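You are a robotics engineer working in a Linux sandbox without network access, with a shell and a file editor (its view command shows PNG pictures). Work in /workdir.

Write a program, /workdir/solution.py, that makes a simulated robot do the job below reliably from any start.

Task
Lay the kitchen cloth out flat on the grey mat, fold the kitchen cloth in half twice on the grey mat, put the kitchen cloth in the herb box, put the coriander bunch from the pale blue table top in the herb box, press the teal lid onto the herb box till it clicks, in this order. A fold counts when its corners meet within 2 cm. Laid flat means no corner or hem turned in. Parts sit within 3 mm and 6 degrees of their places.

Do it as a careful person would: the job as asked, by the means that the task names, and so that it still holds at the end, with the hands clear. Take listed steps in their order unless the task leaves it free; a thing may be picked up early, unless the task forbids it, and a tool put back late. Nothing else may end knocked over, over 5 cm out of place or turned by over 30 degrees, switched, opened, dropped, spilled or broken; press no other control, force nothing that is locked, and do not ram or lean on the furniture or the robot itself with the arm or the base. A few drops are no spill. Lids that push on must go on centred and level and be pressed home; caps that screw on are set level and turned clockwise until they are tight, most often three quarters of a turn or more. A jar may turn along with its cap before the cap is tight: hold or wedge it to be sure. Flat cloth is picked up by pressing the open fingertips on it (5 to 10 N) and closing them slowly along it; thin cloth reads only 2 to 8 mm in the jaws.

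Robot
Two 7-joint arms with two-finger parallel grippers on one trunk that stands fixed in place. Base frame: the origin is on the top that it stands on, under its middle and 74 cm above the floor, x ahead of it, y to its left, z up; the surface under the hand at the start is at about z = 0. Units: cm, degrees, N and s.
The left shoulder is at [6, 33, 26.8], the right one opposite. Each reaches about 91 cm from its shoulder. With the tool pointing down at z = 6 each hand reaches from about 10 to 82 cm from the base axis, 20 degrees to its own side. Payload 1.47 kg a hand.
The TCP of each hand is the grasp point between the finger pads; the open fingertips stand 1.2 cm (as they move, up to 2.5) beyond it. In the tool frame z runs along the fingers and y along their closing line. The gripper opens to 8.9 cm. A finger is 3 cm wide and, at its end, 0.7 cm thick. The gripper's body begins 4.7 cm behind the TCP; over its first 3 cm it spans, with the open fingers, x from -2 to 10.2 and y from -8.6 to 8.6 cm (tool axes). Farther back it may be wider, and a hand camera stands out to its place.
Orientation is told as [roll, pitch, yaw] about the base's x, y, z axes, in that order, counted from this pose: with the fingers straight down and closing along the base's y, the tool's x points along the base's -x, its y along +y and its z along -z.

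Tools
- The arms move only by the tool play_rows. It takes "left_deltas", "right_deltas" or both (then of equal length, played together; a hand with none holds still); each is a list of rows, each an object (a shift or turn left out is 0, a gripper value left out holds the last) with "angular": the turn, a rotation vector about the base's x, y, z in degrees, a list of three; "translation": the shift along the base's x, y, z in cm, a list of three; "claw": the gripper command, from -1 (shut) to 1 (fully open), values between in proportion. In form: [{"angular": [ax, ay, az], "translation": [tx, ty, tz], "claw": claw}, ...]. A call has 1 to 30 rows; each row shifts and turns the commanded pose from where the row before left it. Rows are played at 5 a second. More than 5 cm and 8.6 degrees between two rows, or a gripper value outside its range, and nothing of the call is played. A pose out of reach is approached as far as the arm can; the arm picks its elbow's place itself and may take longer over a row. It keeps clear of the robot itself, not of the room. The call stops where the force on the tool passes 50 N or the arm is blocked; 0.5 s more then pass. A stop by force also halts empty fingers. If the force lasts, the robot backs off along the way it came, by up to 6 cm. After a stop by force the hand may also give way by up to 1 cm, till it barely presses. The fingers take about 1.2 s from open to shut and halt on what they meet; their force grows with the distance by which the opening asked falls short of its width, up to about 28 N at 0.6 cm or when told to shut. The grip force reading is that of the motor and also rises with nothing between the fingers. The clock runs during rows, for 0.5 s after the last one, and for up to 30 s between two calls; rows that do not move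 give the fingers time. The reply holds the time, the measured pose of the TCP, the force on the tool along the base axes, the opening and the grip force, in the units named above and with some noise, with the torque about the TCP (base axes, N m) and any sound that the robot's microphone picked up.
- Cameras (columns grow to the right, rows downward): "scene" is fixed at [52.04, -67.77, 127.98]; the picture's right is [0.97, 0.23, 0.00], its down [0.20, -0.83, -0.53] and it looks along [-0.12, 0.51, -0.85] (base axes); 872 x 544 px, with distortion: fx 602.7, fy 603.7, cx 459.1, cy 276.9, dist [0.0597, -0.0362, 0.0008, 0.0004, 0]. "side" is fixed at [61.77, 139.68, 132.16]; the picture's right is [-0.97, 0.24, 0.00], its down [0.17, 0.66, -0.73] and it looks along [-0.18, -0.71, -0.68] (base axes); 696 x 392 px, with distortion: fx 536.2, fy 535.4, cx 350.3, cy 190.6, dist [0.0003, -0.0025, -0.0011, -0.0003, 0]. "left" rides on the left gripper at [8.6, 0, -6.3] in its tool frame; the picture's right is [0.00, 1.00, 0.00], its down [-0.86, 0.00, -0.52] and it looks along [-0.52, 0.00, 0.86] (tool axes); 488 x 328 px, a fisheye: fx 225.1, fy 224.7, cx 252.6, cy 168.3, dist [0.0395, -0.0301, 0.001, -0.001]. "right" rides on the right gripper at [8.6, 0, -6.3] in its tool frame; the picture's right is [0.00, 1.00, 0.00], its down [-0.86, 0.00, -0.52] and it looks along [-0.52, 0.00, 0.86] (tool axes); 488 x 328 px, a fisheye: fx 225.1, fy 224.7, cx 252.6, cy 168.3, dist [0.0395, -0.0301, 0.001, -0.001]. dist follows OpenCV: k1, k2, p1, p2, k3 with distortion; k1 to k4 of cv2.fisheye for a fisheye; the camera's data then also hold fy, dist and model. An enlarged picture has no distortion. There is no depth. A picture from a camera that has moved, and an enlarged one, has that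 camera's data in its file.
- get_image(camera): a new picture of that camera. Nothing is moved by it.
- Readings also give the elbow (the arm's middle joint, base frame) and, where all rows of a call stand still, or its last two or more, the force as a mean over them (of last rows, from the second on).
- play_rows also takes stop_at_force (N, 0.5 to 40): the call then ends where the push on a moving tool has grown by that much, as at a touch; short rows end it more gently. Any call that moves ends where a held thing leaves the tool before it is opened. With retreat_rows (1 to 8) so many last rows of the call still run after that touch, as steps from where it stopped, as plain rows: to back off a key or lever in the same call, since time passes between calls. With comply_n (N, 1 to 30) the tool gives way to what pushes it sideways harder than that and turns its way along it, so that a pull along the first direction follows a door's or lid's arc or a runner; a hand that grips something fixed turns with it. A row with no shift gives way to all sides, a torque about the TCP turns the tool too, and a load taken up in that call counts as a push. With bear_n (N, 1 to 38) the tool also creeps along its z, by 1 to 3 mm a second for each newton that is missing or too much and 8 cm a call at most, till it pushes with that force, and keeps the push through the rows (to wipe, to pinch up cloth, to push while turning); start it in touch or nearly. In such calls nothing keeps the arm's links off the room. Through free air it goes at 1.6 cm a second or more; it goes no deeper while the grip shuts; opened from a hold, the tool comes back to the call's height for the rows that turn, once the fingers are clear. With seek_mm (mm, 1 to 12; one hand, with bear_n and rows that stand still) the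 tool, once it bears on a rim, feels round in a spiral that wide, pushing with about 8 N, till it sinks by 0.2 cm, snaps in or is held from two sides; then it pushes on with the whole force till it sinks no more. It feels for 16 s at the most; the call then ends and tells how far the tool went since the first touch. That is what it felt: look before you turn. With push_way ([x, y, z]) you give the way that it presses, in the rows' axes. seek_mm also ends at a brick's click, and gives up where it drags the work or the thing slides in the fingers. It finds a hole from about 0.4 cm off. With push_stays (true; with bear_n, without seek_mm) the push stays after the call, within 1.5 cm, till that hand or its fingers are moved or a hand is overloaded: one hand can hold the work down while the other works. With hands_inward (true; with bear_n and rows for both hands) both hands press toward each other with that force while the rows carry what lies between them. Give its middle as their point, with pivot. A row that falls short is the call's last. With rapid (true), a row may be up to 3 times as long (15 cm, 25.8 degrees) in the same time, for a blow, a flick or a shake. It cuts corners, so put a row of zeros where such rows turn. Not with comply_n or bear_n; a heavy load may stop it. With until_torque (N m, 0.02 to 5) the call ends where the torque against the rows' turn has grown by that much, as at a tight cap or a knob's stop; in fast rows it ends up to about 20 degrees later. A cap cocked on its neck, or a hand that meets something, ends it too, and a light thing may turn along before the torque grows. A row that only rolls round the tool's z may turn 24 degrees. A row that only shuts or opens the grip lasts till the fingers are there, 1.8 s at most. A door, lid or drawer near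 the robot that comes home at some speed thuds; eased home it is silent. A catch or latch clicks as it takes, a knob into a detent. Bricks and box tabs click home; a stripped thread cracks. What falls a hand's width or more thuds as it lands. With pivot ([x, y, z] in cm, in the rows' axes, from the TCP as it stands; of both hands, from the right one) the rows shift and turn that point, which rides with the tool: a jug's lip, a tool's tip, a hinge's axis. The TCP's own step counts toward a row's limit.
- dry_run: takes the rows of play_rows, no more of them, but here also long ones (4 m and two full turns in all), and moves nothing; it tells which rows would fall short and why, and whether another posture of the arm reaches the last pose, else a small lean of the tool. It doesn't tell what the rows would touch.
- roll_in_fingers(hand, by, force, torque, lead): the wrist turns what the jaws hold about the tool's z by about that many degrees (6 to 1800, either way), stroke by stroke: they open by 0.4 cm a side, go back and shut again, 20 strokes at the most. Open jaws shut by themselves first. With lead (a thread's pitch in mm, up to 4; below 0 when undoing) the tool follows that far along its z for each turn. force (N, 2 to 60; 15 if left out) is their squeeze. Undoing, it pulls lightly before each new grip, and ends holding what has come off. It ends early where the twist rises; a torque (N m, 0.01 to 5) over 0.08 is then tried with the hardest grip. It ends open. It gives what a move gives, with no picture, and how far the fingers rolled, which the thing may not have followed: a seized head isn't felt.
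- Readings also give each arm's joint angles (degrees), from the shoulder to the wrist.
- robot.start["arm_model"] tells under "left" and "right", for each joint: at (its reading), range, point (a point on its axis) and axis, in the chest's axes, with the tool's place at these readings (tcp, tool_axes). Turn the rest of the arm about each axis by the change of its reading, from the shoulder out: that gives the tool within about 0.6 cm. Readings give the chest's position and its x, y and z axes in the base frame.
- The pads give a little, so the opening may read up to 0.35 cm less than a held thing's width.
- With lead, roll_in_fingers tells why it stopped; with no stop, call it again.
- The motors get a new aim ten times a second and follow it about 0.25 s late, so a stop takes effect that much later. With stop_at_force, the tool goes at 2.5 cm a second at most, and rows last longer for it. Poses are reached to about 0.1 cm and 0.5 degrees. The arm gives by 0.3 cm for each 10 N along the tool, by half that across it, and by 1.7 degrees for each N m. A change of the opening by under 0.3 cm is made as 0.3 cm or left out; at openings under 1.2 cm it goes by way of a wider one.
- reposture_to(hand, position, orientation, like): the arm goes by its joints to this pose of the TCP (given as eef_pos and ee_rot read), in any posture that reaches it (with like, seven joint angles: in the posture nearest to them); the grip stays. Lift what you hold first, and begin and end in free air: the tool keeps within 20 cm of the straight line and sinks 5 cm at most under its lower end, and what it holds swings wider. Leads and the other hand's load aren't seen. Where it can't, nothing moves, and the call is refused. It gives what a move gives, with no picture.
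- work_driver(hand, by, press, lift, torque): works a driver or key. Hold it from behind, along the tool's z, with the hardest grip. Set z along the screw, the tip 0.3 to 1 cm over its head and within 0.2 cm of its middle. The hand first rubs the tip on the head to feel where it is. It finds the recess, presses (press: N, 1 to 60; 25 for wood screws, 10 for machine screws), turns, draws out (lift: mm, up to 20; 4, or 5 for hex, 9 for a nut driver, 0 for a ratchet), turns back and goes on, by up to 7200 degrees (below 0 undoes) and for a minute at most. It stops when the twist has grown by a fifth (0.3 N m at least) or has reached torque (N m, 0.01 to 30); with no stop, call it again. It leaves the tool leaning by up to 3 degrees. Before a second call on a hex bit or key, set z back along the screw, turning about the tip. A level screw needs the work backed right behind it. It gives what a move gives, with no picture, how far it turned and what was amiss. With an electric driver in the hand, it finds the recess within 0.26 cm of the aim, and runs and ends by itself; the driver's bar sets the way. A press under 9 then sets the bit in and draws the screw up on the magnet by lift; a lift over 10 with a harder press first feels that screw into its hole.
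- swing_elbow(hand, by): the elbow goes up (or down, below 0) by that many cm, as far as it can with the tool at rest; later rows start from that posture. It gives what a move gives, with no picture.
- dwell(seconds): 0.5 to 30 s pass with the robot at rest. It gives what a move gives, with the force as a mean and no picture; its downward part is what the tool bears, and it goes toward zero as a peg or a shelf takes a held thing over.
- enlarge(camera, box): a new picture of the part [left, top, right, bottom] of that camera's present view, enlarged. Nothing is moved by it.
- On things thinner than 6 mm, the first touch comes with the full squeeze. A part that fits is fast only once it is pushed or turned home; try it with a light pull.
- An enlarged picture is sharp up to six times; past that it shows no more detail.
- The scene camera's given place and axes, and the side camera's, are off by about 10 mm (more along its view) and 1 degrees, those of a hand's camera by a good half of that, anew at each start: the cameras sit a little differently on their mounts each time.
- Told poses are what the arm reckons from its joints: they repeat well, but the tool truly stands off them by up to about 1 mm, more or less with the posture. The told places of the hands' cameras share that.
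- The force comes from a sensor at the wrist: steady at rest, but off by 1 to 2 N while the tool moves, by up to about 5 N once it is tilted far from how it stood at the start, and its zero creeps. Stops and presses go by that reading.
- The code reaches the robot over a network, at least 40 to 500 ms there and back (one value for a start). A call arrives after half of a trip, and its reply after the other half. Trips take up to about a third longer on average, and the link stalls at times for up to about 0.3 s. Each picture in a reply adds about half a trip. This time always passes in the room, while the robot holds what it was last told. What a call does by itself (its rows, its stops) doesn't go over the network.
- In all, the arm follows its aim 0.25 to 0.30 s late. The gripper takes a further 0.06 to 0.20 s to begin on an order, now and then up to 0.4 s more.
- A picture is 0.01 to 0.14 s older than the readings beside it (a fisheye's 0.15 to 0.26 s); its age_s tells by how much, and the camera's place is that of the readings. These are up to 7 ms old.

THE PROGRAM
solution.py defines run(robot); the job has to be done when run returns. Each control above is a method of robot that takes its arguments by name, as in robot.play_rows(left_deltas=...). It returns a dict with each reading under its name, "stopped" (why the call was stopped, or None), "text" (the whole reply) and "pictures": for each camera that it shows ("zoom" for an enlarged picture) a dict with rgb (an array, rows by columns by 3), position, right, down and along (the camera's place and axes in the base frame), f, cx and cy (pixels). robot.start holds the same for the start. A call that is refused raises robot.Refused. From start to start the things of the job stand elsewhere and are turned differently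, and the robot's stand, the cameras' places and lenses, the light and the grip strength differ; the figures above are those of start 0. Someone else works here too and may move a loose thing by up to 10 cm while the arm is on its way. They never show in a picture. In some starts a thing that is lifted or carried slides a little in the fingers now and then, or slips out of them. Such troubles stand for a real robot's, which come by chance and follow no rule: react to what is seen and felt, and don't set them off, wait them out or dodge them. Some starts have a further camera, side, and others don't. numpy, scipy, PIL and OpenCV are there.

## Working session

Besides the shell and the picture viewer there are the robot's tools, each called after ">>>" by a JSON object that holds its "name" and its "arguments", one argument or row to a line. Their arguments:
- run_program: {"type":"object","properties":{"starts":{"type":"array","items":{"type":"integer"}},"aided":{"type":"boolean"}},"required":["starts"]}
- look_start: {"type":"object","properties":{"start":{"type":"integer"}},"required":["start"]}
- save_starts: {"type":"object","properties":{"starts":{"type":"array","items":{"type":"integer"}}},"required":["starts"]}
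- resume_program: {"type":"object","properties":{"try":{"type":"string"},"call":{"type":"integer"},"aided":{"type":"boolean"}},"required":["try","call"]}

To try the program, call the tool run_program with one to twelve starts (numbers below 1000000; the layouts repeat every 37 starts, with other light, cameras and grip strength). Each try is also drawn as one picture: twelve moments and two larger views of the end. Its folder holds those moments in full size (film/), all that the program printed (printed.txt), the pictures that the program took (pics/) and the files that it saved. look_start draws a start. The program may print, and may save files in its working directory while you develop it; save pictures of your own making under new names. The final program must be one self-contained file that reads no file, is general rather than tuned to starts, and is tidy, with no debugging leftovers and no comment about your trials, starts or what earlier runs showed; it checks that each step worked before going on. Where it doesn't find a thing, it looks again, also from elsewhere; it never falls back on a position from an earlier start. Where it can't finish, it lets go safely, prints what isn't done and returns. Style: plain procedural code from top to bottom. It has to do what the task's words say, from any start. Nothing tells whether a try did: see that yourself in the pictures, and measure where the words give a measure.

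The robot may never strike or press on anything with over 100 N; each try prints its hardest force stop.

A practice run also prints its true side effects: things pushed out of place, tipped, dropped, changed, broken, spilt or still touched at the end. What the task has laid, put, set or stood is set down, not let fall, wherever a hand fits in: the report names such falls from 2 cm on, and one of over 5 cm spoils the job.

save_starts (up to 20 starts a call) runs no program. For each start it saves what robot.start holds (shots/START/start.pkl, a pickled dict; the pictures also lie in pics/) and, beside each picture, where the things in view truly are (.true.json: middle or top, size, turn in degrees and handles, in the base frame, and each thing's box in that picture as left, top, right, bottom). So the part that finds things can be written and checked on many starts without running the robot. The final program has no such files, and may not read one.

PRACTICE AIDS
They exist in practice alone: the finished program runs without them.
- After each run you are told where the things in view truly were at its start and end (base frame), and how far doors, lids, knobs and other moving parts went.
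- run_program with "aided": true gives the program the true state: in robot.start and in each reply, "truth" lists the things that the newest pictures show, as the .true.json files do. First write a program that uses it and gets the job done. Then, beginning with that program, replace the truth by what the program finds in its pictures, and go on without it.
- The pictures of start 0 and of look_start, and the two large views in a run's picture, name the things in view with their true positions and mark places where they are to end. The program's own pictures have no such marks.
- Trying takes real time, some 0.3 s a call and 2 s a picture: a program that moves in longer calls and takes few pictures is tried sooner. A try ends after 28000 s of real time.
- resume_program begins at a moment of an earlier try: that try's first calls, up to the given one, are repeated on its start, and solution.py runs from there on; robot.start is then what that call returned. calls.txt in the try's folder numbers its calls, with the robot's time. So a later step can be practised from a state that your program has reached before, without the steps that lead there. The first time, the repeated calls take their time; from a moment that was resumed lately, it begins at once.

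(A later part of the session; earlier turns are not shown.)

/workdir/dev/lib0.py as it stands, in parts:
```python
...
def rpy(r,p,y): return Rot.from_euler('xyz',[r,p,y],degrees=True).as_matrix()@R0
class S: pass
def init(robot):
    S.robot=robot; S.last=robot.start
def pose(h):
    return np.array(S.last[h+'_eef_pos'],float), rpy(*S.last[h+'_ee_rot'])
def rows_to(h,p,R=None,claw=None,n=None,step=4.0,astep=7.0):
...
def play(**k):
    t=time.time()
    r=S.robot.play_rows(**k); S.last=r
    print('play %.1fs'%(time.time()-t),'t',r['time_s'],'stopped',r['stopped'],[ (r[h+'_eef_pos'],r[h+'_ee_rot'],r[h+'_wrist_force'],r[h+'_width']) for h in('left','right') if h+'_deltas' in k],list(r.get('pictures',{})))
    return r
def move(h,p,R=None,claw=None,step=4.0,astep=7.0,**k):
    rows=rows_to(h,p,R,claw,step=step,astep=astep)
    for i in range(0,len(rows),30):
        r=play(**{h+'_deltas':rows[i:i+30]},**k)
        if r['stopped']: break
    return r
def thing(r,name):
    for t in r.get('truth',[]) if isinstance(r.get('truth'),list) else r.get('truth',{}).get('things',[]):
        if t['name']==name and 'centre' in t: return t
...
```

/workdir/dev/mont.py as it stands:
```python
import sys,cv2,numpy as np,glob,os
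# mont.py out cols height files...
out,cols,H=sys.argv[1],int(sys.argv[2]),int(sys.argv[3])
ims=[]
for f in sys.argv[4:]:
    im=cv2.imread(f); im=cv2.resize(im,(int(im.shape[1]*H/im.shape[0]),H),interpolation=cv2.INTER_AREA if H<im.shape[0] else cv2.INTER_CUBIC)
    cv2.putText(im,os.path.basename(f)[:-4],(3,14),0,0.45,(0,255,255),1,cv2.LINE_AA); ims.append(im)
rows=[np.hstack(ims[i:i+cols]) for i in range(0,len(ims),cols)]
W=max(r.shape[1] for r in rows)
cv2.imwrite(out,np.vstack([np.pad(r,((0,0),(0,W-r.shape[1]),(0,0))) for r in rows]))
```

View /tmp/m.png

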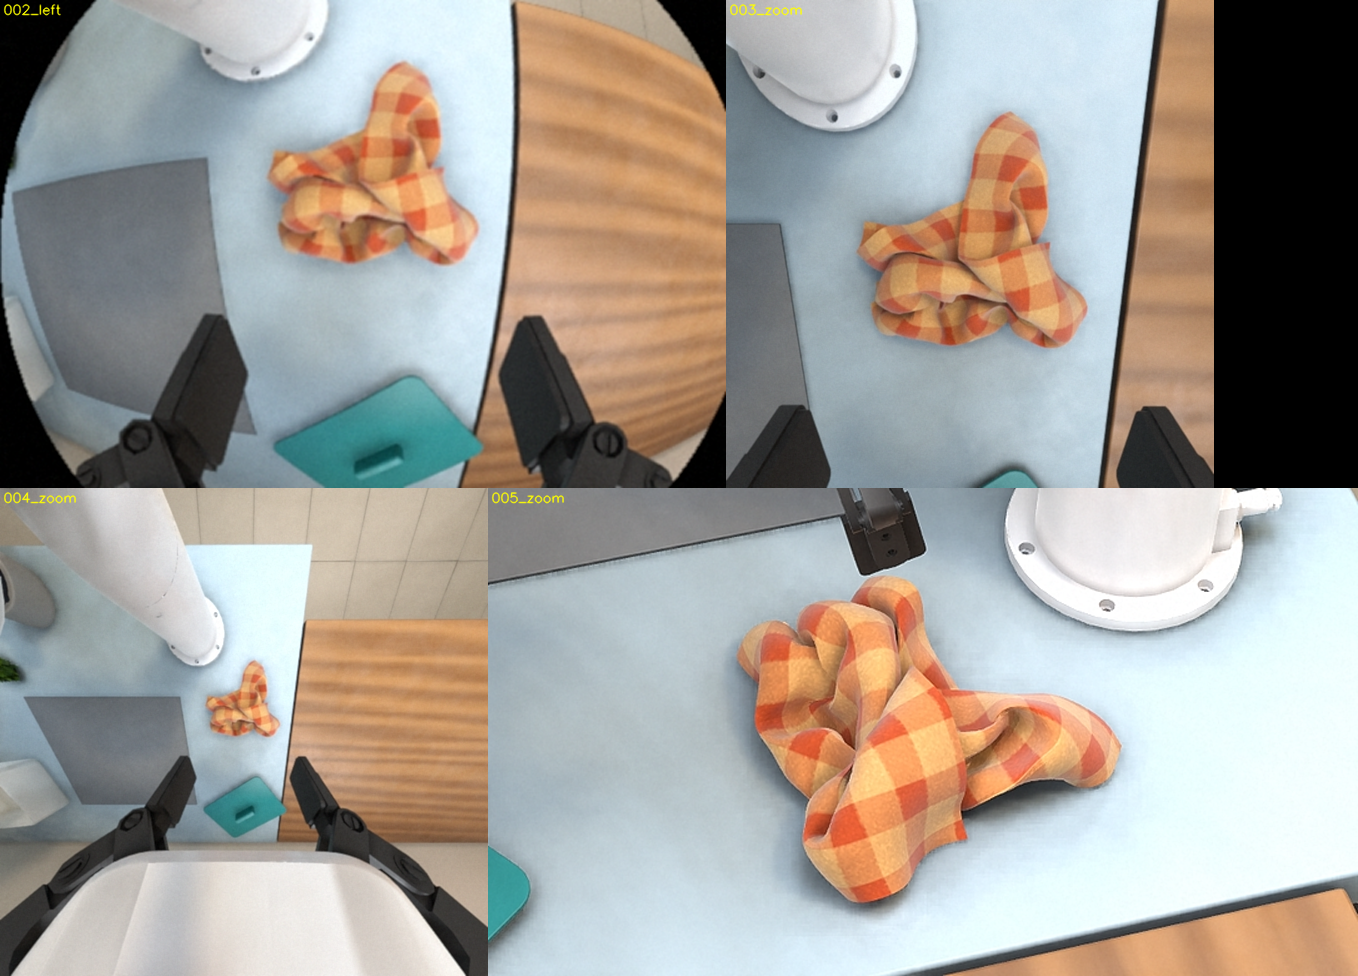

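```bash
cd /workdir; cat >> dev/lib0.py <<'E'
def cloth(r=None):
    return thing(r or S.last,'kitchen cloth')
def still(h,n,claw=None,**k):
    row={'translation':[0,0,0]}
    if claw is not None: row['claw']=claw
    return play(**{h+'_deltas':[dict(row) for _ in range(n)]},**k)
def project(pic,P):
    P=np.atleast_2d(np.array(P,float))-pic['position']
    X=np.stack([P@pic['right'],P@pic['down'],P@pic['along']],1)
    fy=pic.get('fy',pic['f'])
    if pic.get('model')=='fisheye':
        r=np.hypot(X[:,0],X[:,1]); th=np.arctan2(r,X[:,2]); k=pic['dist']
        td=th*(1+k[0]*th**2+k[1]*th**4+k[2]*th**6+k[3]*th**8)
        s=td/np.maximum(r,1e-9); u,v=X[:,0]*s,X[:,1]*s
    else:
        u,v=X[:,0]/X[:,2],X[:,1]/X[:,2]
        if pic.get('model')=='radial':
            k1,k2,p1,p2,k3=pic['dist']; r2=u*u+v*v; g=1+k1*r2+k2*r2**2+k3*r2**3
            u,v=u*g+2*p1*u*v+p2*(r2+2*u*u),v*g+p1*(r2+2*v*v)+2*p2*u*v
    return np.stack([pic['f']*u+pic['cx'],fy*v+pic['cy']],1)
def zoom_fixed(cam,P,rad):
    pic=S.robot.start['pictures'][cam] if cam in S.robot.start['pictures'] else S.robot.get_image(camera=cam)['pictures'][cam]
    c=project(pic,P)[0]; r=rad*pic['f']/np.linalg.norm(np.array(P)-pic['position'])
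    H,W=pic['rgb'].shape[:2]
    return S.robot.enlarge(camera=cam,box=[int(max(0,c[0]-r)),int(max(0,c[1]-r)),int(min(W,c[0]+r)),int(min(H,c[1]+r))])
def both(pl=None,Rl=None,pr=None,Rr=None,cl=None,cr=None,step=4.0,astep=7.0,**k):
    if pl is None: pl=pose('left')[0]
    if pr is None: pr=pose('right')[0]
    n=max(len(rows_to('left',pl,Rl,step=step,astep=astep)),len(rows_to('right',pr,Rr,step=step,astep=astep)))
    a=rows_to('left',pl,Rl,cl,n);b=rows_to('right',pr,Rr,cr,n)
    for i in range(0,n,30):
        r=play(left_deltas=a[i:i+30],right_deltas=b[i:i+30],**k)
        if r['stopped']: break
    return r
E
cat > solution.py <<'E'
import sys,os; sys.path.insert(0,'/workdir/dev')
from lib0 import *
def run(robot):
    init(robot)
    c=np.array([26.,43,0])
    move('left',[c[0],c[1],12],rpy(0,0,0),claw=0.3)
    move('left',[c[0],c[1],1.0],stop_at_force=4)
    print(S.last['text'])
    zoom_fixed('side',c,16)
    still('left',6,claw=-1)
    print(S.last['text'])
    zoom_fixed('side',c,16)
    move('left',[c[0],c[1],42])
    print(cloth())
    both([38,10,42],None,[38,-28,20],rpy(0,0,90)@Rot.from_euler('y',35,degrees=True).as_matrix())
    print(cloth())
    zoom_fixed('side',[38,10,28],25)
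    zoom_fixed('scene',[38,10,28],25)
    r=robot.get_image(camera='right'); print(cloth(r))
    r=robot.get_image(camera='left'); print(cloth(r))
    r=robot.dwell(seconds=3); print(cloth(r))
E
```

```text
(no output)
```

>>> {"name": "run_program", "arguments": {
  "starts": [0],
  "aided": true
}}

```text
start 0: the program ran to its end; ended at 23 s after 12 calls; force stops 0; side effects: vr post2 is still touched; hb cloth is still touched; picture: runs/004_start0/film.png
truly, at the start (base frame, cm): kitchen cloth middle [22.4, 43.4, 2.2], its own corners [[18.7, 34.4, 0.1], [26.0, 35.6, 0.1], [20.3, 49.4, 0.1], [11.0, 45.9, 0.1]], 24% lying open; grey mat top [36.4, 8.0, 0.3], turned -90.0 degrees; herb box top [46.2, -27.1, 0.4], turned -82.0 degrees; coriander bunch middle [10.9, -16.0, 1.7], turned -116.0 degrees; herb box middle [46.2, -27.1, 3.5], turned -82.0 degrees; herb box lid middle [55.4, 43.7, 1.8], turned 127.0 degrees; rack post middle [40.4, -45.0, 10.1], turned -90.0 degrees; rack post middle [34.4, -45.0, 10.1], turned -90.0 degrees; rack post middle [28.4, -45.0, 10.1], turned -90.0 degrees
truly, at the end (base frame, cm): kitchen cloth middle [35.5, 12.6, 34.6], its own corners [[30.2, 15.1, 31.0], [41.3, 10.0, 32.7], [39.0, 17.5, 23.5], [34.3, 13.9, 22.0]], 14% lying open; grey mat top [36.4, 8.0, 0.3], turned -90.0 degrees; herb box top [46.2, -27.1, 0.4], turned -82.0 degrees; coriander bunch middle [10.9, -16.0, 1.7], turned -116.0 degrees; herb box middle [46.2, -27.1, 3.5], turned -82.0 degrees; herb box lid middle [55.4, 43.7, 1.8], turned 127.0 degrees; rack post middle [40.4, -45.0, 10.1], turned -90.0 degrees; rack post middle [34.5, -44.8, 10.1], turned -90.0 degrees; rack post middle [28.4, -45.0, 10.1], turned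 -90.0 degrees; rack post middle [22.4, -45.0, 10.1], turned -90.0 degrees; post holder middle [31.4, -45.0, 1.8], turned -90.0 degrees; yellow basket middle [33.4, -59.5, 3.1], turned 0.0 degrees
4, 4.8]
left_mean force: [-0.14, -0.17, 3.41]
left_ft_torque: [0.0, 0.01, -0.01]
left_width: 0.55
left_gripper_force: 19.9
left_joint angles: [-49.6, -24.5, 34.0, 177.1, 31.5, 26.8, 133.5]
left_elbow: [2.92, 24.9, 55.31]
right_eef_pos: [38.73, -5.83, 27.78]
right_ee_rot: [0.0, 0.0, 0.0]
right_wrist_force: [-0.2, -0.2, 0.2]
right_mean force: [-0.06, -0.02, 0.0]
right_ft_torque: [0.03, -0.03, 0.0]
right_width: 8.87
right_gripper_force: 0.2
right_joint angles: [35.8, -10.0, 3.6, 119.4, 0.6, 70.6, -140.9]
right_elbow: [5.89, -32.69, 56.61]
left joints allow a turn about the tool's z of: [360.0, 0.0]
chest position: [-0.03, -0.01, 26.82]
chest axes: [[1.0, 0.0, 0.0], [0.0, 1.0, 0.0001], [0.0, -0.0001, 1.0]]
play 21.0s t 14.1 stopped None [([25.83, 42.97, 41.82], [-0.1, 0.0, 0.1], [0.1, 0.2, -0.4], 0.44)] []
{'name': 'kitchen cloth', 'centre': [24.0, 43.4, 34.4], 'corners': [[17.2, 45.9, 36.7], [23.2, 35.5, 36.0], [30.8, 41.0, 36.1], [25.2, 50.5, 25.1]], 'top_z': 43.3, 'own_corners': [[17.5, 45.0, 31.3], [29.8, 41.2, 32.5], [28.2, 48.0, 23.2], [22.0, 44.7, 21.8]], 'lies_open': 0.14}
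play 22.6s t 17.9 stopped stopped in row 14 (right hand): the arm was blocked (forearm on something outside); the commanded pose is now the measured one [([37.34, 11.75, 42.02], [0.2, -0.1, -0.1], [-0.4, -1.0, 0.0], 0.44), ([38.16, -26.49, 20.77], [-2.6, 32.7, 82.8], [0.2, 0.2, 0.3], 8.87)] []
{'name': 'kitchen cloth', 'centre': [35.5, 13.0, 34.7], 'corners': [[29.8, 15.5, 36.9], [33.2, 5.0, 35.7], [42.3, 10.1, 36.3], [38.2, 20.5, 26.3]], 'top_z': 43.4, 'own_corners': [[30.3, 15.7, 31.3], [41.3, 10.9, 32.8], [38.4, 19.2, 24.1], [33.5, 16.1, 22.4]], 'lies_open': 0.14}
{'name': 'kitchen cloth', 'centre': [35.5, 12.7, 34.6], 'corners': [[29.8, 15.2, 36.6], [33.1, 5.0, 35.7], [42.1, 9.2, 35.0], [37.7, 19.6, 25.6]], 'top_z': 43.3, 'own_corners': [[30.5, 15.1, 31.0], [41.3, 9.4, 32.7], [39.3, 17.6, 23.6], [34.3, 14.1, 22.0]], 'lies_open': 0.14}
{'name': 'kitchen cloth', 'centre': [35.5, 12.5, 34.6], 'corners': [[29.7, 15.0, 36.6], [33.2, 5.0, 35.8], [42.1, 9.4, 35.0], [37.7, 19.0, 25.3]], 'top_z': 43.3, 'own_corners': [[30.4, 14.9, 31.0], [41.3, 9.7, 32.7], [38.9, 17.3, 23.4], [34.4, 13.4, 22.0]], 'lies_open': 0.14}
{'name': 'kitchen cloth', 'centre': [35.5, 12.6, 34.6], 'corners': [[30.3, 16.5, 36.3], [33.2, 5.0, 35.8], [42.1, 9.6, 35.0], [38.0, 19.3, 25.5]], 'top_z': 43.3, 'own_corners': [[30.3, 15.1, 31.1], [41.3, 10.0, 32.7], [39.0, 17.5, 23.5], [34.3, 13.9, 22.0]], 'lies_open': 0.14}
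```

```bash
cd /workdir; grep -E "^play|^\{" runs/004_start0/printed.txt | cut -c1-300; ls runs/004_start0/pics;  python3 dev/mont.py /tmp/m.png 3 420 runs/004_start0/pics/0{0[1-9],1?}_*.png
```

```text
play 3.6s t 2.4 stopped None [([26.05, 42.96, 12.02], [-0.1, -0.1, 0.0], [0.0, -0.4, -0.1], 5.79)] []
play 15.1s t 7.5 stopped stopped in row 3 (left hand): the force on the tool changed by as much as was asked; the commanded pose now lies on the row's line, as far along as the tool got [([26.0, 43.03, 2.99], [0.0, 0.0, 0.0], [0.1, 0.0, 0.5], 5.79)] []
play 21.1s t 11.1 stopped None [([26.06, 42.99, 3.11], [-0.1, -0.3, 0.1], [-0.3, -0.4, 4.8], 0.55)] []
play 21.0s t 14.1 stopped None [([25.83, 42.97, 41.82], [-0.1, 0.0, 0.1], [0.1, 0.2, -0.4], 0.44)] []
{'name': 'kitchen cloth', 'centre': [24.0, 43.4, 34.4], 'corners': [[17.2, 45.9, 36.7], [23.2, 35.5, 36.0], [30.8, 41.0, 36.1], [25.2, 50.5, 25.1]], 'top_z': 43.3, 'own_corners': [[17.5, 45.0, 31.3], [29.8, 41.2, 32.5], [28.2, 48.0, 23.2], [22.0, 44.7, 21.8]], 'lies_open': 0.14}
play 22.6s t 17.9 stopped stopped in row 14 (right hand): the arm was blocked (forearm on something outside); the commanded pose is now the measured one [([37.34, 11.75, 42.02], [0.2, -0.1, -0.1], [-0.4, -1.0, 0.0], 0.44), ([38.16, -26.49, 20.77], [-2.6, 32.7, 82.8], [0.2, 0.2, 0.3], 8.87)] []
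{'name': 'kitchen cloth', 'centre': [35.5, 13.0, 34.7], 'corners': [[29.8, 15.5, 36.9], [33.2, 5.0, 35.7], [42.3, 10.1, 36.3], [38.2, 20.5, 26.3]], 'top_z': 43.4, 'own_corners': [[30.3, 15.7, 31.3], [41.3, 10.9, 32.8], [38.4, 19.2, 24.1], [33.5, 16.1, 22.4]], 'lies_open': 0.14}
{'name': 'kitchen cloth', 'centre': [35.5, 12.7, 34.6], 'corners': [[29.8, 15.2, 36.6], [33.1, 5.0, 35.7], [42.1, 9.2, 35.0], [37.7, 19.6, 25.6]], 'top_z': 43.3, 'own_corners': [[30.5, 15.1, 31.0], [41.3, 9.4, 32.7], [39.3, 17.6, 23.6], [34.3, 14.1, 22.0]], 'lies_open': 0.14}
{'name': 'kitchen cloth', 'centre': [35.5, 12.5, 34.6], 'corners': [[29.7, 15.0, 36.6], [33.2, 5.0, 35.8], [42.1, 9.4, 35.0], [37.7, 19.0, 25.3]], 'top_z': 43.3, 'own_corners': [[30.4, 14.9, 31.0], [41.3, 9.7, 32.7], [38.9, 17.3, 23.4], [34.4, 13.4, 22.0]], 'lies_open': 0.14}
{'name': 'kitchen cloth', 'centre': [35.5, 12.6, 34.6], 'corners': [[30.3, 16.5, 36.3], [33.2, 5.0, 35.8], [42.1, 9.6, 35.0], [38.0, 19.3, 25.5]], 'top_z': 43.3, 'own_corners': [[30.3, 15.1, 31.1], [41.3, 10.0, 32.7], [39.0, 17.5, 23.5], [34.3, 13.9, 22.0]], 'lies_open': 0.14}
000_left.json
000_left.png
000_right.json
000_right.png
000_scene.json
000_scene.png
000_side.json
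000_side.png
004_zoom.json
004_zoom.png
006_zoom.json
006_zoom.png
010_zoom.json
010_zoom.png
011_zoom.json
011_zoom.png
012_right.json
012_right.png
013_left.json
013_left.png
```

View /tmp/m.png

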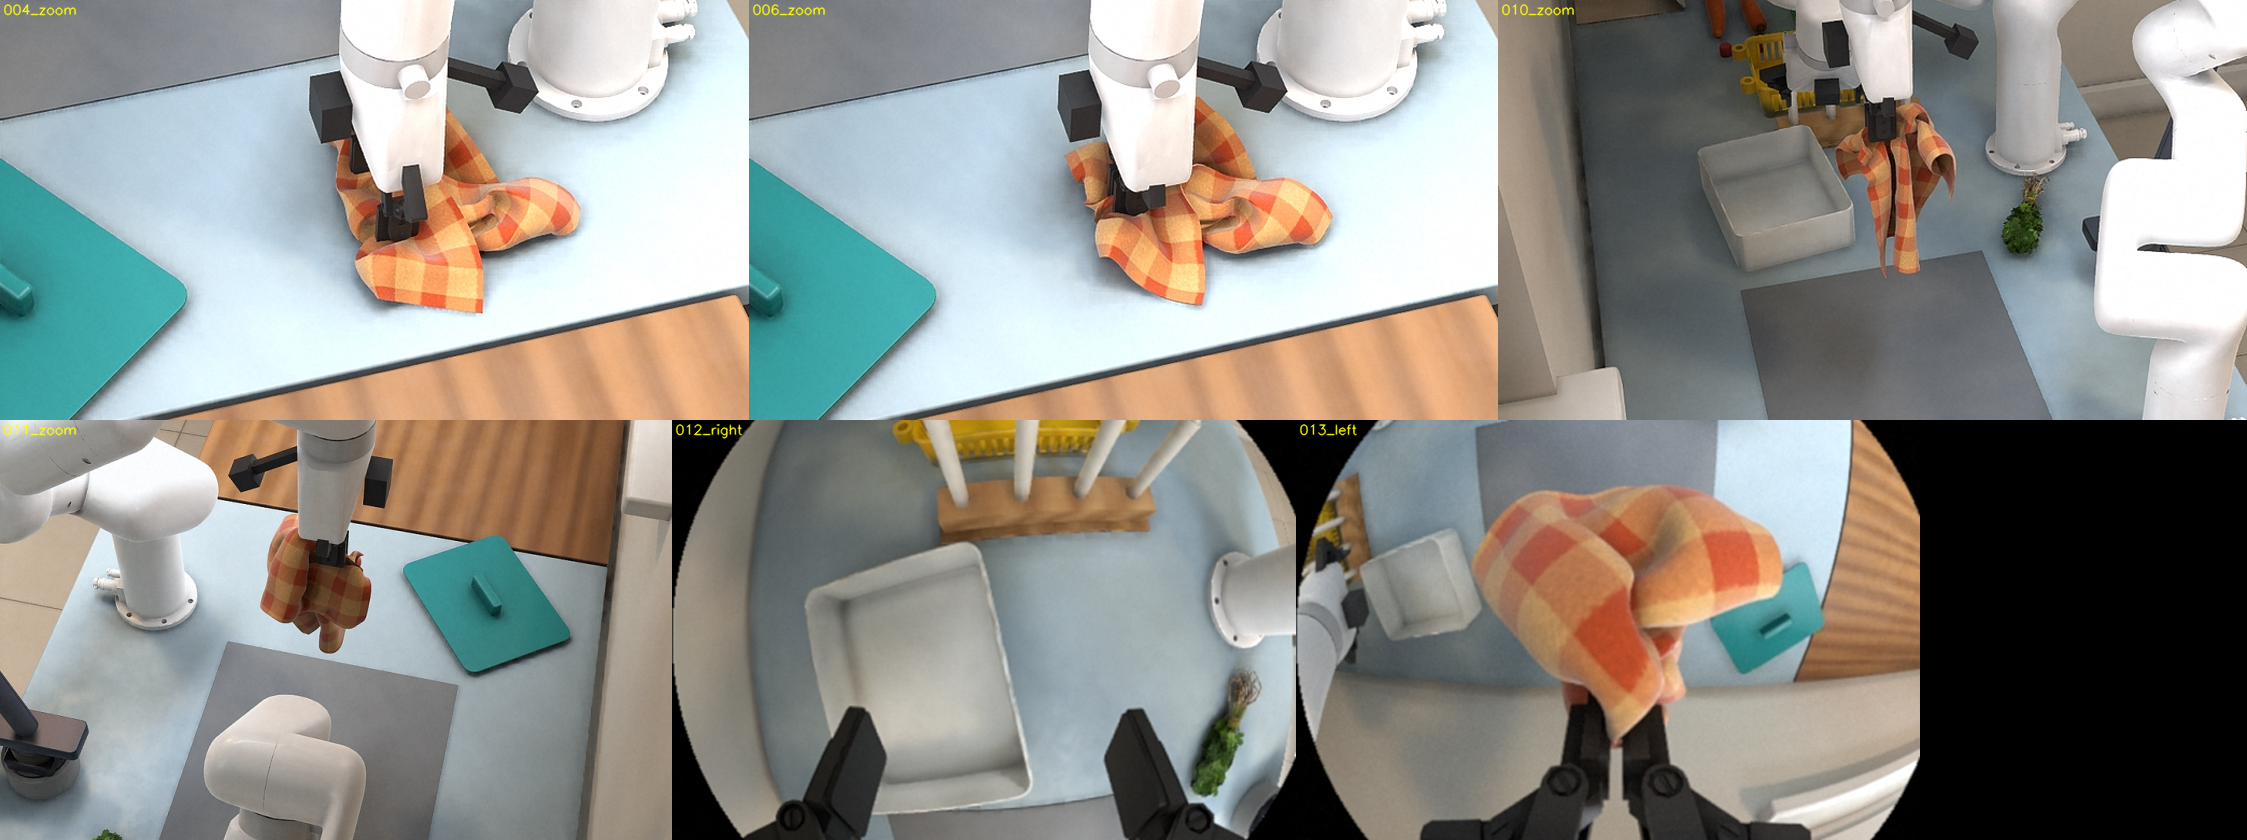

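```bash
cd /workdir; cat >> dev/lib0.py <<'E'
def mat(r=None):
    for t in S.robot.start['truth']:
        if t['name']=='grey mat': return np.array(t['top'])
def pc(tag=''):
    c=cloth(); print('  ',tag,c and (c['own_corners'],c['lies_open'],c['top_z']))
def wrap(a,lo=-90,p=180): return (a-lo)%p+lo
E
cat > solution.py <<'E'
import sys,os; sys.path.insert(0,'/workdir/dev')
from lib0 import *
def run(robot):
    init(robot); T0=time.time(); print('wall',time.strftime('%T'))
    cl=cloth(); m=mat()
    oc=np.array(cl['own_corners']); ce=np.array(cl['centre'])
    sc=np.linalg.norm(oc[:,:2]-ce[:2],axis=1)-3*np.maximum(0,20-np.linalg.norm(oc[:,:2]-[6,33],axis=1))
    k=np.argmax(sc); c=oc[k]; u=ce[:2]-c[:2]; u/=np.linalg.norm(u)
    g=c[:2]+1.5*u
    yaw=wrap(np.degrees(np.arctan2(u[1],u[0])))
    print('corner',k,c,yaw)
    both([g[0],g[1],9],rpy(0,0,yaw),[m[0],m[1]-27,36],rpy(0,-35,80),cl=0.0)
    robot.get_image(camera='left')
    move('left',[g[0],g[1],3.2])
    play(left_deltas=[{'translation':[0,0,0]}]*3+[{'claw':x} for x in np.linspace(-.2,-1,6)],bear_n=6)
    pc('pinch')
    robot.get_image(camera='left')
    move('left',[g[0],g[1],45],step=4.9)
    pc('lift')
    move('left',[m[0],m[1]+3,47],rpy(0,0,-60),astep=8.5)
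    pc('over')
    for i in range(4):
        robot.get_image(camera='right'); pc('pic')
        if i<3: play(left_deltas=[{'angular':[0,0,15]}]*3)
    zoom_fixed('side',[m[0],m[1],28],25)
    print('wall',time.strftime('%T'),time.time()-T0)
E
```

```text
(no output)
```

>>> {"name": "run_program", "arguments": {
  "starts": [1,2,3,4],
  "aided": true
}}

```text
start 1: the program ran to its end; ended at 24 s after 15 calls; force stops 0; side effects: vr post0 is still touched; vr post1 is still touched; vr post2 is still touched; hb cloth is still touched; picture: runs/005_start1/film.png
truly, at the start (base frame, cm): kitchen cloth middle [21.1, 43.7, 1.9], its own corners [[19.0, 33.5, 0.1], [29.5, 37.1, 1.5], [22.2, 51.3, 1.1], [11.4, 42.3, 0.1]], 25% lying open; grey mat top [36.4, 8.0, 0.3], turned -90.0 degrees; herb box top [51.4, -23.4, 0.4], turned -171.0 degrees; coriander bunch middle [26.7, -31.9, 1.7], turned 135.0 degrees; herb box middle [51.4, -23.4, 3.5], turned -171.0 degrees; herb box lid middle [54.1, 41.0, 1.8], turned 87.0 degrees
truly, at the end (base frame, cm): kitchen cloth middle [34.1, 10.2, 29.3], its own corners [[31.2, 10.1, 26.8], [38.2, 11.8, 47.1], [36.1, 8.9, 19.4], [29.5, 8.9, 10.7]], 15% lying open; grey mat top [36.4, 8.0, 0.3], turned -90.0 degrees; herb box top [51.4, -23.4, 0.4], turned -171.0 degrees; coriander bunch middle [26.7, -31.9, 1.7], turned 135.0 degrees; herb box middle [51.4, -23.4, 3.5], turned -171.0 degrees; herb box lid middle [54.1, 41.0, 1.8], turned 87.0 degrees; rack post middle [35.0, -44.2, 10.1], turned -78.0 degrees; rack post middle [40.5, -44.4, 10.2], turned -90.0 degrees; rack post middle [28.1, -44.4, 10.2], turned -92.0 degrees; rack post middle [22.7, -44.4, 10.2], turned -89.0 degrees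; post holder middle [31.4, -44.9, 1.8], turned -90.0 degrees
wall 10:21:15
corner 1 [29.5 37.1  1.5] -38.15722658736905
play 5.4s t 4.1 stopped None [([28.33, 37.88, 9.01], [0.0, 0.0, -38.3], [0.0, -0.2, 0.0], 4.41), ([36.28, -19.1, 36.02], [0.0, -35.0, 79.9], [-1.0, -0.8, -0.6], 8.89)] []
play 3.1s t 5.5 stopped None [([28.31, 38.07, 3.25], [-0.1, 0.1, -38.3], [-0.1, 0.3, 0.5], 4.41)] []
play 46.0s t 14.0 stopped None [([28.34, 38.06, 2.72], [-0.1, 0.3, -38.2], [0.3, -0.4, 5.3], 0.27)] []
   pinch ([[19.5, 33.6, 0.1], [29.7, 37.0, 2.7], [22.2, 51.5, 1.3], [11.1, 42.2, 0.1]], 0.25, 6.5)
play 15.7s t 16.8 stopped None [([28.25, 38.04, 44.84], [0.1, -0.1, -38.2], [-0.3, -0.2, -0.2], 0.27)] []
   lift ([[25.8, 42.7, 24.7], [29.7, 36.9, 44.8], [26.7, 37.2, 17.1], [25.9, 44.0, 8.4]], 0.15, 44.9)
play 12.2s t 19.1 stopped None [([36.43, 11.06, 47.02], [-0.3, 0.3, -59.7], [0.2, 0.0, -0.3], 0.27)] []
   over ([[35.0, 13.9, 26.7], [37.3, 9.5, 47.0], [35.3, 7.7, 19.7], [34.2, 12.3, 10.4]], 0.14, 47.1)
   pic ([[35.0, 13.9, 26.7], [37.3, 9.5, 47.0], [35.3, 7.7, 19.7], [34.2, 12.3, 10.4]], 0.14, 47.1)
play 7.1s t 20.7 stopped None [([36.46, 11.04, 46.98], [-0.2, 0.0, -14.7], [-0.2, -0.3, -0.2], 0.27)] []
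   pic ([[31.1, 12.9, 26.9], [38.3, 10.6, 47.0], [35.6, 10.3, 19.2], [29.5, 13.4, 10.6]], 0.15, 47.1)
play 7.7s t 22.2 stopped None [([36.48, 11.03, 47.03], [0.1, -0.3, 23.9], [0.3, -0.1, -0.1], 0.23)] []
   pic ([[31.5, 9.3, 26.7], [38.2, 11.8, 47.1], [36.6, 9.0, 19.5], [30.3, 8.0, 10.7]], 0.15, 47.2)
play 4.8s t 23.4 stopped None [([36.47, 11.03, 47.01], [-0.1, 0.3, 23.9], [0.1, 0.0, -0.1], 0.23)] []
   pic ([[31.4, 10.5, 26.7], [38.2, 11.8, 47.1], [36.2, 9.5, 19.4], [30.6, 10.2, 10.5]], 0.14, 47.2)
wall 10:23:16 121.25040316581726

start 2: the program ran to its end; ended at 19 s after 15 calls; force stops 0; side effects: hb cloth is still touched; picture: runs/005_start2/film.png
truly, at the start (base frame, cm): kitchen cloth middle [22.8, 50.1, 2.0], its own corners [[19.9, 41.9, 0.1], [29.1, 44.3, 0.1], [22.7, 57.7, 2.6], [11.8, 46.4, 0.1]], 27% lying open; grey mat top [36.4, 18.0, 0.3], turned -90.0 degrees; herb box top [40.3, -17.1, 0.4], turned -103.0 degrees; coriander bunch middle [16.9, -13.6, 1.7], turned 44.0 degrees; herb box middle [40.3, -17.1, 3.5], turned -103.0 degrees; herb box lid middle [54.2, 47.3, 1.8], turned 146.0 degrees
truly, at the end (base frame, cm): kitchen cloth middle [34.5, 19.2, 29.3], its own corners [[30.3, 22.6, 28.3], [38.3, 23.5, 46.1], [37.6, 21.9, 19.8], [32.6, 15.9, 10.6]], 15% lying open; grey mat top [36.4, 18.0, 0.3], turned -90.0 degrees; herb box top [40.3, -17.1, 0.4], turned -103.0 degrees; coriander bunch middle [16.9, -13.6, 1.7], turned 44.0 degrees; herb box middle [40.3, -17.1, 3.5], turned -103.0 degrees; herb box lid middle [54.2, 47.3, 1.8], turned 146.0 degrees; rack post middle [34.4, -35.0, 10.1], turned -90.0 degrees; rack post middle [40.4, -35.0, 10.1], turned -90.0 degrees; rack post middle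 [28.4, -35.0, 10.1], turned -90.0 degrees; rack post middle [22.4, -35.0, 10.1], turned -90.0 degrees; post holder middle [31.4, -35.0, 1.8], turned -90.0 degrees
wall 10:21:08
corner 1 [29.1 44.3  0.1] -42.63375200854421
play 5.6s t 4.1 stopped None [([28.03, 45.36, 9.02], [0.1, 0.2, -42.5], [-0.1, 0.1, 0.1], 4.4), ([36.38, -9.15, 36.01], [0.0, -35.1, 79.8], [0.7, -1.2, -0.1], 8.88)] []
play 2.9s t 5.3 stopped None [([28.05, 45.31, 3.23], [-0.2, -0.2, -42.5], [-0.1, 0.0, 0.3], 4.4)] []
play 23.3s t 9.8 stopped None [([28.14, 45.38, 2.76], [0.0, -0.1, -42.6], [-0.2, -0.2, 6.6], 0.32)] []
   pinch ([[22.8, 40.8, 0.1], [30.4, 43.5, 2.1], [22.8, 57.5, 2.9], [11.5, 46.0, 0.1]], 0.28, 6.2)
play 15.5s t 12.4 stopped None [([27.79, 45.17, 44.7], [-0.1, 0.0, -42.8], [0.0, 0.0, 0.0], 0.32)] []
   lift ([[28.7, 50.1, 27.5], [30.1, 43.2, 44.1], [26.8, 42.4, 17.8], [21.6, 49.2, 8.8]], 0.14, 44.4)
play 10.5s t 14.5 stopped None [([36.39, 20.97, 47.06], [0.1, -0.1, -60.0], [-0.6, 0.1, -0.8], 0.32)] []
   over ([[40.9, 23.9, 29.6], [38.0, 18.4, 46.4], [37.4, 15.3, 21.2], [32.7, 22.0, 10.8]], 0.13, 46.7)
   pic ([[40.9, 23.9, 29.6], [38.0, 18.4, 46.4], [37.4, 15.3, 21.2], [32.7, 22.0, 10.8]], 0.13, 46.7)
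play 6.4s t 15.9 stopped None [([36.45, 21.06, 47.07], [0.2, -0.2, -15.2], [0.0, 0.0, -0.2], 0.32)] []
   pic ([[32.9, 26.3, 29.3], [39.4, 20.4, 46.3], [39.6, 23.8, 20.0], [29.2, 19.8, 11.0]], 0.17, 46.7)
play 6.9s t 17.4 stopped None [([36.42, 21.07, 47.1], [0.1, 0.0, 30.2], [0.3, -0.2, -0.2], 0.32)] []
   pic ([[30.2, 22.2, 28.4], [39.0, 22.7, 46.2], [37.1, 22.2, 19.7], [34.6, 14.1, 10.9]], 0.15, 46.8)
play 5.9s t 18.6 stopped None [([36.45, 21.03, 47.08], [-0.2, 0.1, 49.4], [0.1, -0.1, -0.1], 0.32)] []
   pic ([[30.3, 19.9, 28.1], [38.3, 23.5, 46.1], [37.4, 22.9, 19.8], [36.4, 14.6, 10.8]], 0.15, 46.8)
wall 10:22:42 93.44052219390869

start 3: the program ran to its end; ended at 25 s after 15 calls; force stops 0; side effects: vr post1 is still touched; vr post2 is still touched; hb cloth is still touched; picture: runs/005_start3/film.png
truly, at the start (base frame, cm): kitchen cloth middle [32.7, 44.7, 2.1], its own corners [[30.0, 35.9, 0.7], [38.6, 39.2, 0.1], [35.3, 54.7, 0.4], [21.9, 41.5, 0.1]], 27% lying open; grey mat top [36.4, 8.0, 0.3], turned -90.0 degrees; herb box top [46.5, -26.5, 0.4], turned -89.0 degrees; coriander bunch middle [18.8, -23.2, 1.7], turned 83.0 degrees; herb box middle [46.5, -26.5, 3.5], turned -89.0 degrees; herb box lid middle [56.0, 41.4, 1.8], turned -89.0 degrees
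truly, at the end (base frame, cm): kitchen cloth middle [33.1, 9.4, 27.0], its own corners [[35.7, 9.3, 8.3], [34.1, 6.8, 15.2], [37.7, 11.5, 45.6], [33.0, 15.6, 26.5]], 11% lying open; grey mat top [36.4, 8.0, 0.3], turned -90.0 degrees; herb box top [46.5, -26.5, 0.4], turned -89.0 degrees; coriander bunch middle [18.8, -23.2, 1.7], turned 83.0 degrees; herb box middle [46.5, -26.5, 3.5], turned -89.0 degrees; herb box lid middle [56.0, 41.4, 1.8], turned -89.0 degrees; rack post middle [35.0, -44.1, 10.2], turned -79.0 degrees; rack post middle [40.5, -44.2, 10.2], turned -90.0 degrees; rack post middle [28.2, -44.1, 10.2], turned -90.0 degrees; rack post middle [22.8, -44.2, 10.2], turned -89.0 degrees; post holder middle [31.4, -44.9, 1.9], turned -90.0 degrees
wall 10:21:11
corner 2 [35.3 54.7  0.4] 75.4257838019613
play 6.8s t 4.3 stopped None [([34.93, 53.2, 8.94], [-0.2, 0.0, 75.4], [-0.1, 0.0, 0.0], 4.41), ([36.33, -19.06, 36.0], [0.2, -35.1, 79.8], [0.0, 0.3, 0.2], 8.87)] []
play 3.5s t 6.2 stopped None [([34.87, 53.25, 3.21], [-0.2, 0.1, 75.4], [-0.1, -0.3, 0.4], 4.41)] []
play 19.8s t 10.6 stopped None [([34.99, 53.32, 2.57], [0.0, 0.0, 75.2], [0.5, -0.5, 4.1], 0.23)] []
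   pinch ([[30.0, 35.9, 0.6], [38.6, 39.2, 0.1], [35.4, 54.9, 1.4], [20.9, 42.0, 0.3]], 0.25, 5.5)
play 15.9s t 13.9 stopped None [([34.76, 53.19, 44.72], [0.0, 0.0, 75.3], [-0.1, -0.1, -0.5], 0.23)] []
   lift ([[33.0, 49.3, 11.7], [37.5, 46.0, 17.0], [35.2, 54.7, 43.5], [30.1, 53.5, 25.5]], 0.15, 44.3)
play 23.3s t 18.0 stopped None [([36.39, 10.9, 46.92], [0.1, -0.2, -60.1], [-0.1, 0.1, -0.4], 0.23)] []
   over ([[34.6, 9.3, 8.6], [32.0, 10.8, 15.5], [37.1, 9.7, 45.6], [39.4, 10.0, 26.9]], 0.11, 45.9)
   pic ([[34.6, 9.3, 8.6], [32.0, 10.8, 15.5], [37.1, 9.7, 45.6], [39.4, 10.0, 26.9]], 0.11, 45.9)
play 7.8s t 20.2 stopped None [([36.4, 10.91, 47.03], [0.0, 0.1, -14.8], [0.0, 0.1, -0.2], 0.23)] []
   pic ([[34.4, 8.2, 8.6], [31.9, 7.1, 15.6], [37.8, 10.5, 45.7], [34.8, 17.4, 26.6]], 0.12, 46.0)
play 8.2s t 22.3 stopped None [([36.39, 10.96, 46.95], [-0.1, 0.2, 23.7], [-0.1, -0.3, -0.5], 0.23)] []
   pic ([[35.3, 8.9, 8.2], [35.7, 6.0, 15.4], [37.7, 11.5, 45.6], [29.4, 14.0, 26.5]], 0.13, 45.9)
play 5.2s t 24.0 stopped None [([36.39, 10.98, 46.95], [-0.2, 0.1, 23.8], [-0.1, -0.1, -0.3], 0.23)] []
   pic ([[35.0, 10.2, 8.2], [34.5, 6.8, 15.2], [37.7, 11.5, 45.6], [30.9, 15.5, 26.6]], 0.12, 45.9)
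wall 10:23:05 113.67385339736938

start 4: the program ran to its end; ended at 15 s after 15 calls; force stops 0; side effects: none; picture: runs/005_start4/film.png
truly, at the start (base frame, cm): kitchen cloth middle [23.2, 41.8, 1.7], its own corners [[16.8, 34.8, 0.1], [25.2, 31.7, 0.1], [29.5, 47.7, 0.1], [17.4, 52.8, 0.2]], 32% lying open; grey mat top [36.4, 8.0, 0.3], turned -90.0 degrees; herb box top [47.1, -27.7, 0.4], turned 24.0 degrees; coriander bunch middle [10.6, -13.5, 1.7], turned -72.0 degrees; herb box middle [47.1, -27.7, 3.5], turned 24.0 degrees; herb box lid middle [54.4, 41.9, 1.8], turned -167.0 degrees
truly, at the end (base frame, cm): kitchen cloth middle [23.2, 41.8, 1.7], its own corners [[16.8, 34.8, 0.1], [25.2, 31.7, 0.1], [29.5, 47.7, 0.1], [17.4, 52.8, 0.2]], 32% lying open; grey mat top [36.4, 8.0, 0.3], turned -90.0 degrees; herb box top [47.1, -27.7, 0.4], turned 24.0 degrees; coriander bunch middle [10.6, -13.5, 1.7], turned -72.0 degrees; herb box middle [47.1, -27.7, 3.5], turned 24.0 degrees; herb box lid middle [54.4, 41.9, 1.8], turned -167.0 degrees; rack post middle [34.4, -45.0, 10.1], turned -90.0 degrees; rack post middle [40.4, -45.0, 10.1], turned -90.0 degrees; rack post middle [28.4, -45.0, 10.1], turned -90.0 degrees; rack post middle [22.4, -45.0, 10.1], turned -90.0 degrees
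wall 10:21:08
corner 3 [17.4 52.8  0.2] -62.19854122006586
play 4.5s t 2.7 stopped None [([24.51, 43.37, 18.77], [0.1, 0.2, -40.4], [-0.1, -0.3, -0.2], 4.48), ([37.19, -14.74, 34.64], [5.8, -24.7, 53.4], [-0.1, 0.1, 0.1], 8.88)] []
play 1.5s t 3.8 stopped None [([24.53, 43.37, 18.67], [0.1, 0.3, -40.4], [-0.3, -0.2, -0.4], 4.48)] []
play 1.9s t 5.1 stopped None [([24.6, 43.26, 18.35], [0.1, 0.3, -40.4], [-0.5, -0.1, -0.2], 4.48)] []
   pinch ([[16.8, 34.8, 0.1], [25.2, 31.7, 0.1], [29.5, 47.7, 0.1], [17.4, 52.8, 0.2]], 0.32, 4.6)
play 3.1s t 7.2 stopped None [([18.06, 51.56, 44.85], [-0.2, 0.0, -40.3], [-0.1, -0.3, 0.0], 4.48)] []
   lift ([[16.8, 34.8, 0.1], [25.2, 31.7, 0.1], [29.5, 47.7, 0.1], [17.4, 52.8, 0.2]], 0.32, 4.6)
play 4.5s t 10.3 stopped None [([36.39, 11.08, 47.03], [0.0, 0.4, -60.2], [0.2, 0.2, -0.2], 4.48)] []
   over ([[16.8, 34.8, 0.1], [25.2, 31.7, 0.1], [29.5, 47.7, 0.1], [17.4, 52.8, 0.2]], 0.32, 4.6)
   pic ([[16.8, 34.8, 0.1], [25.2, 31.7, 0.1], [29.5, 47.7, 0.1], [17.4, 52.8, 0.2]], 0.32, 4.6)
play 1.7s t 11.8 stopped None [([36.42, 11.02, 47.03], [0.5, 0.1, -14.8], [-0.1, -0.3, -0.3], 4.48)] []
   pic ([[16.8, 34.8, 0.1], [25.2, 31.7, 0.1], [29.5, 47.7, 0.1], [17.4, 52.8, 0.2]], 0.32, 4.6)
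play 2.2s t 13.3 stopped None [([36.33, 10.99, 47.04], [0.3, 0.2, 30.4], [-0.1, -0.3, -0.3], 4.48)] []
   pic ([[16.8, 34.8, 0.1], [25.2, 31.7, 0.1], [29.5, 47.7, 0.1], [17.4, 52.8, 0.2]], 0.32, 4.6)
play 2.0s t 14.8 stopped None [([36.34, 10.98, 47.02], [0.3, 0.0, 75.2], [0.1, -0.2, 0.0], 4.48)] []
   pic ([[16.8, 34.8, 0.1], [25.2, 31.7, 0.1], [29.5, 47.7, 0.1], [17.4, 52.8, 0.2]], 0.32, 4.6)
wall 10:21:44 35.23858189582825
```

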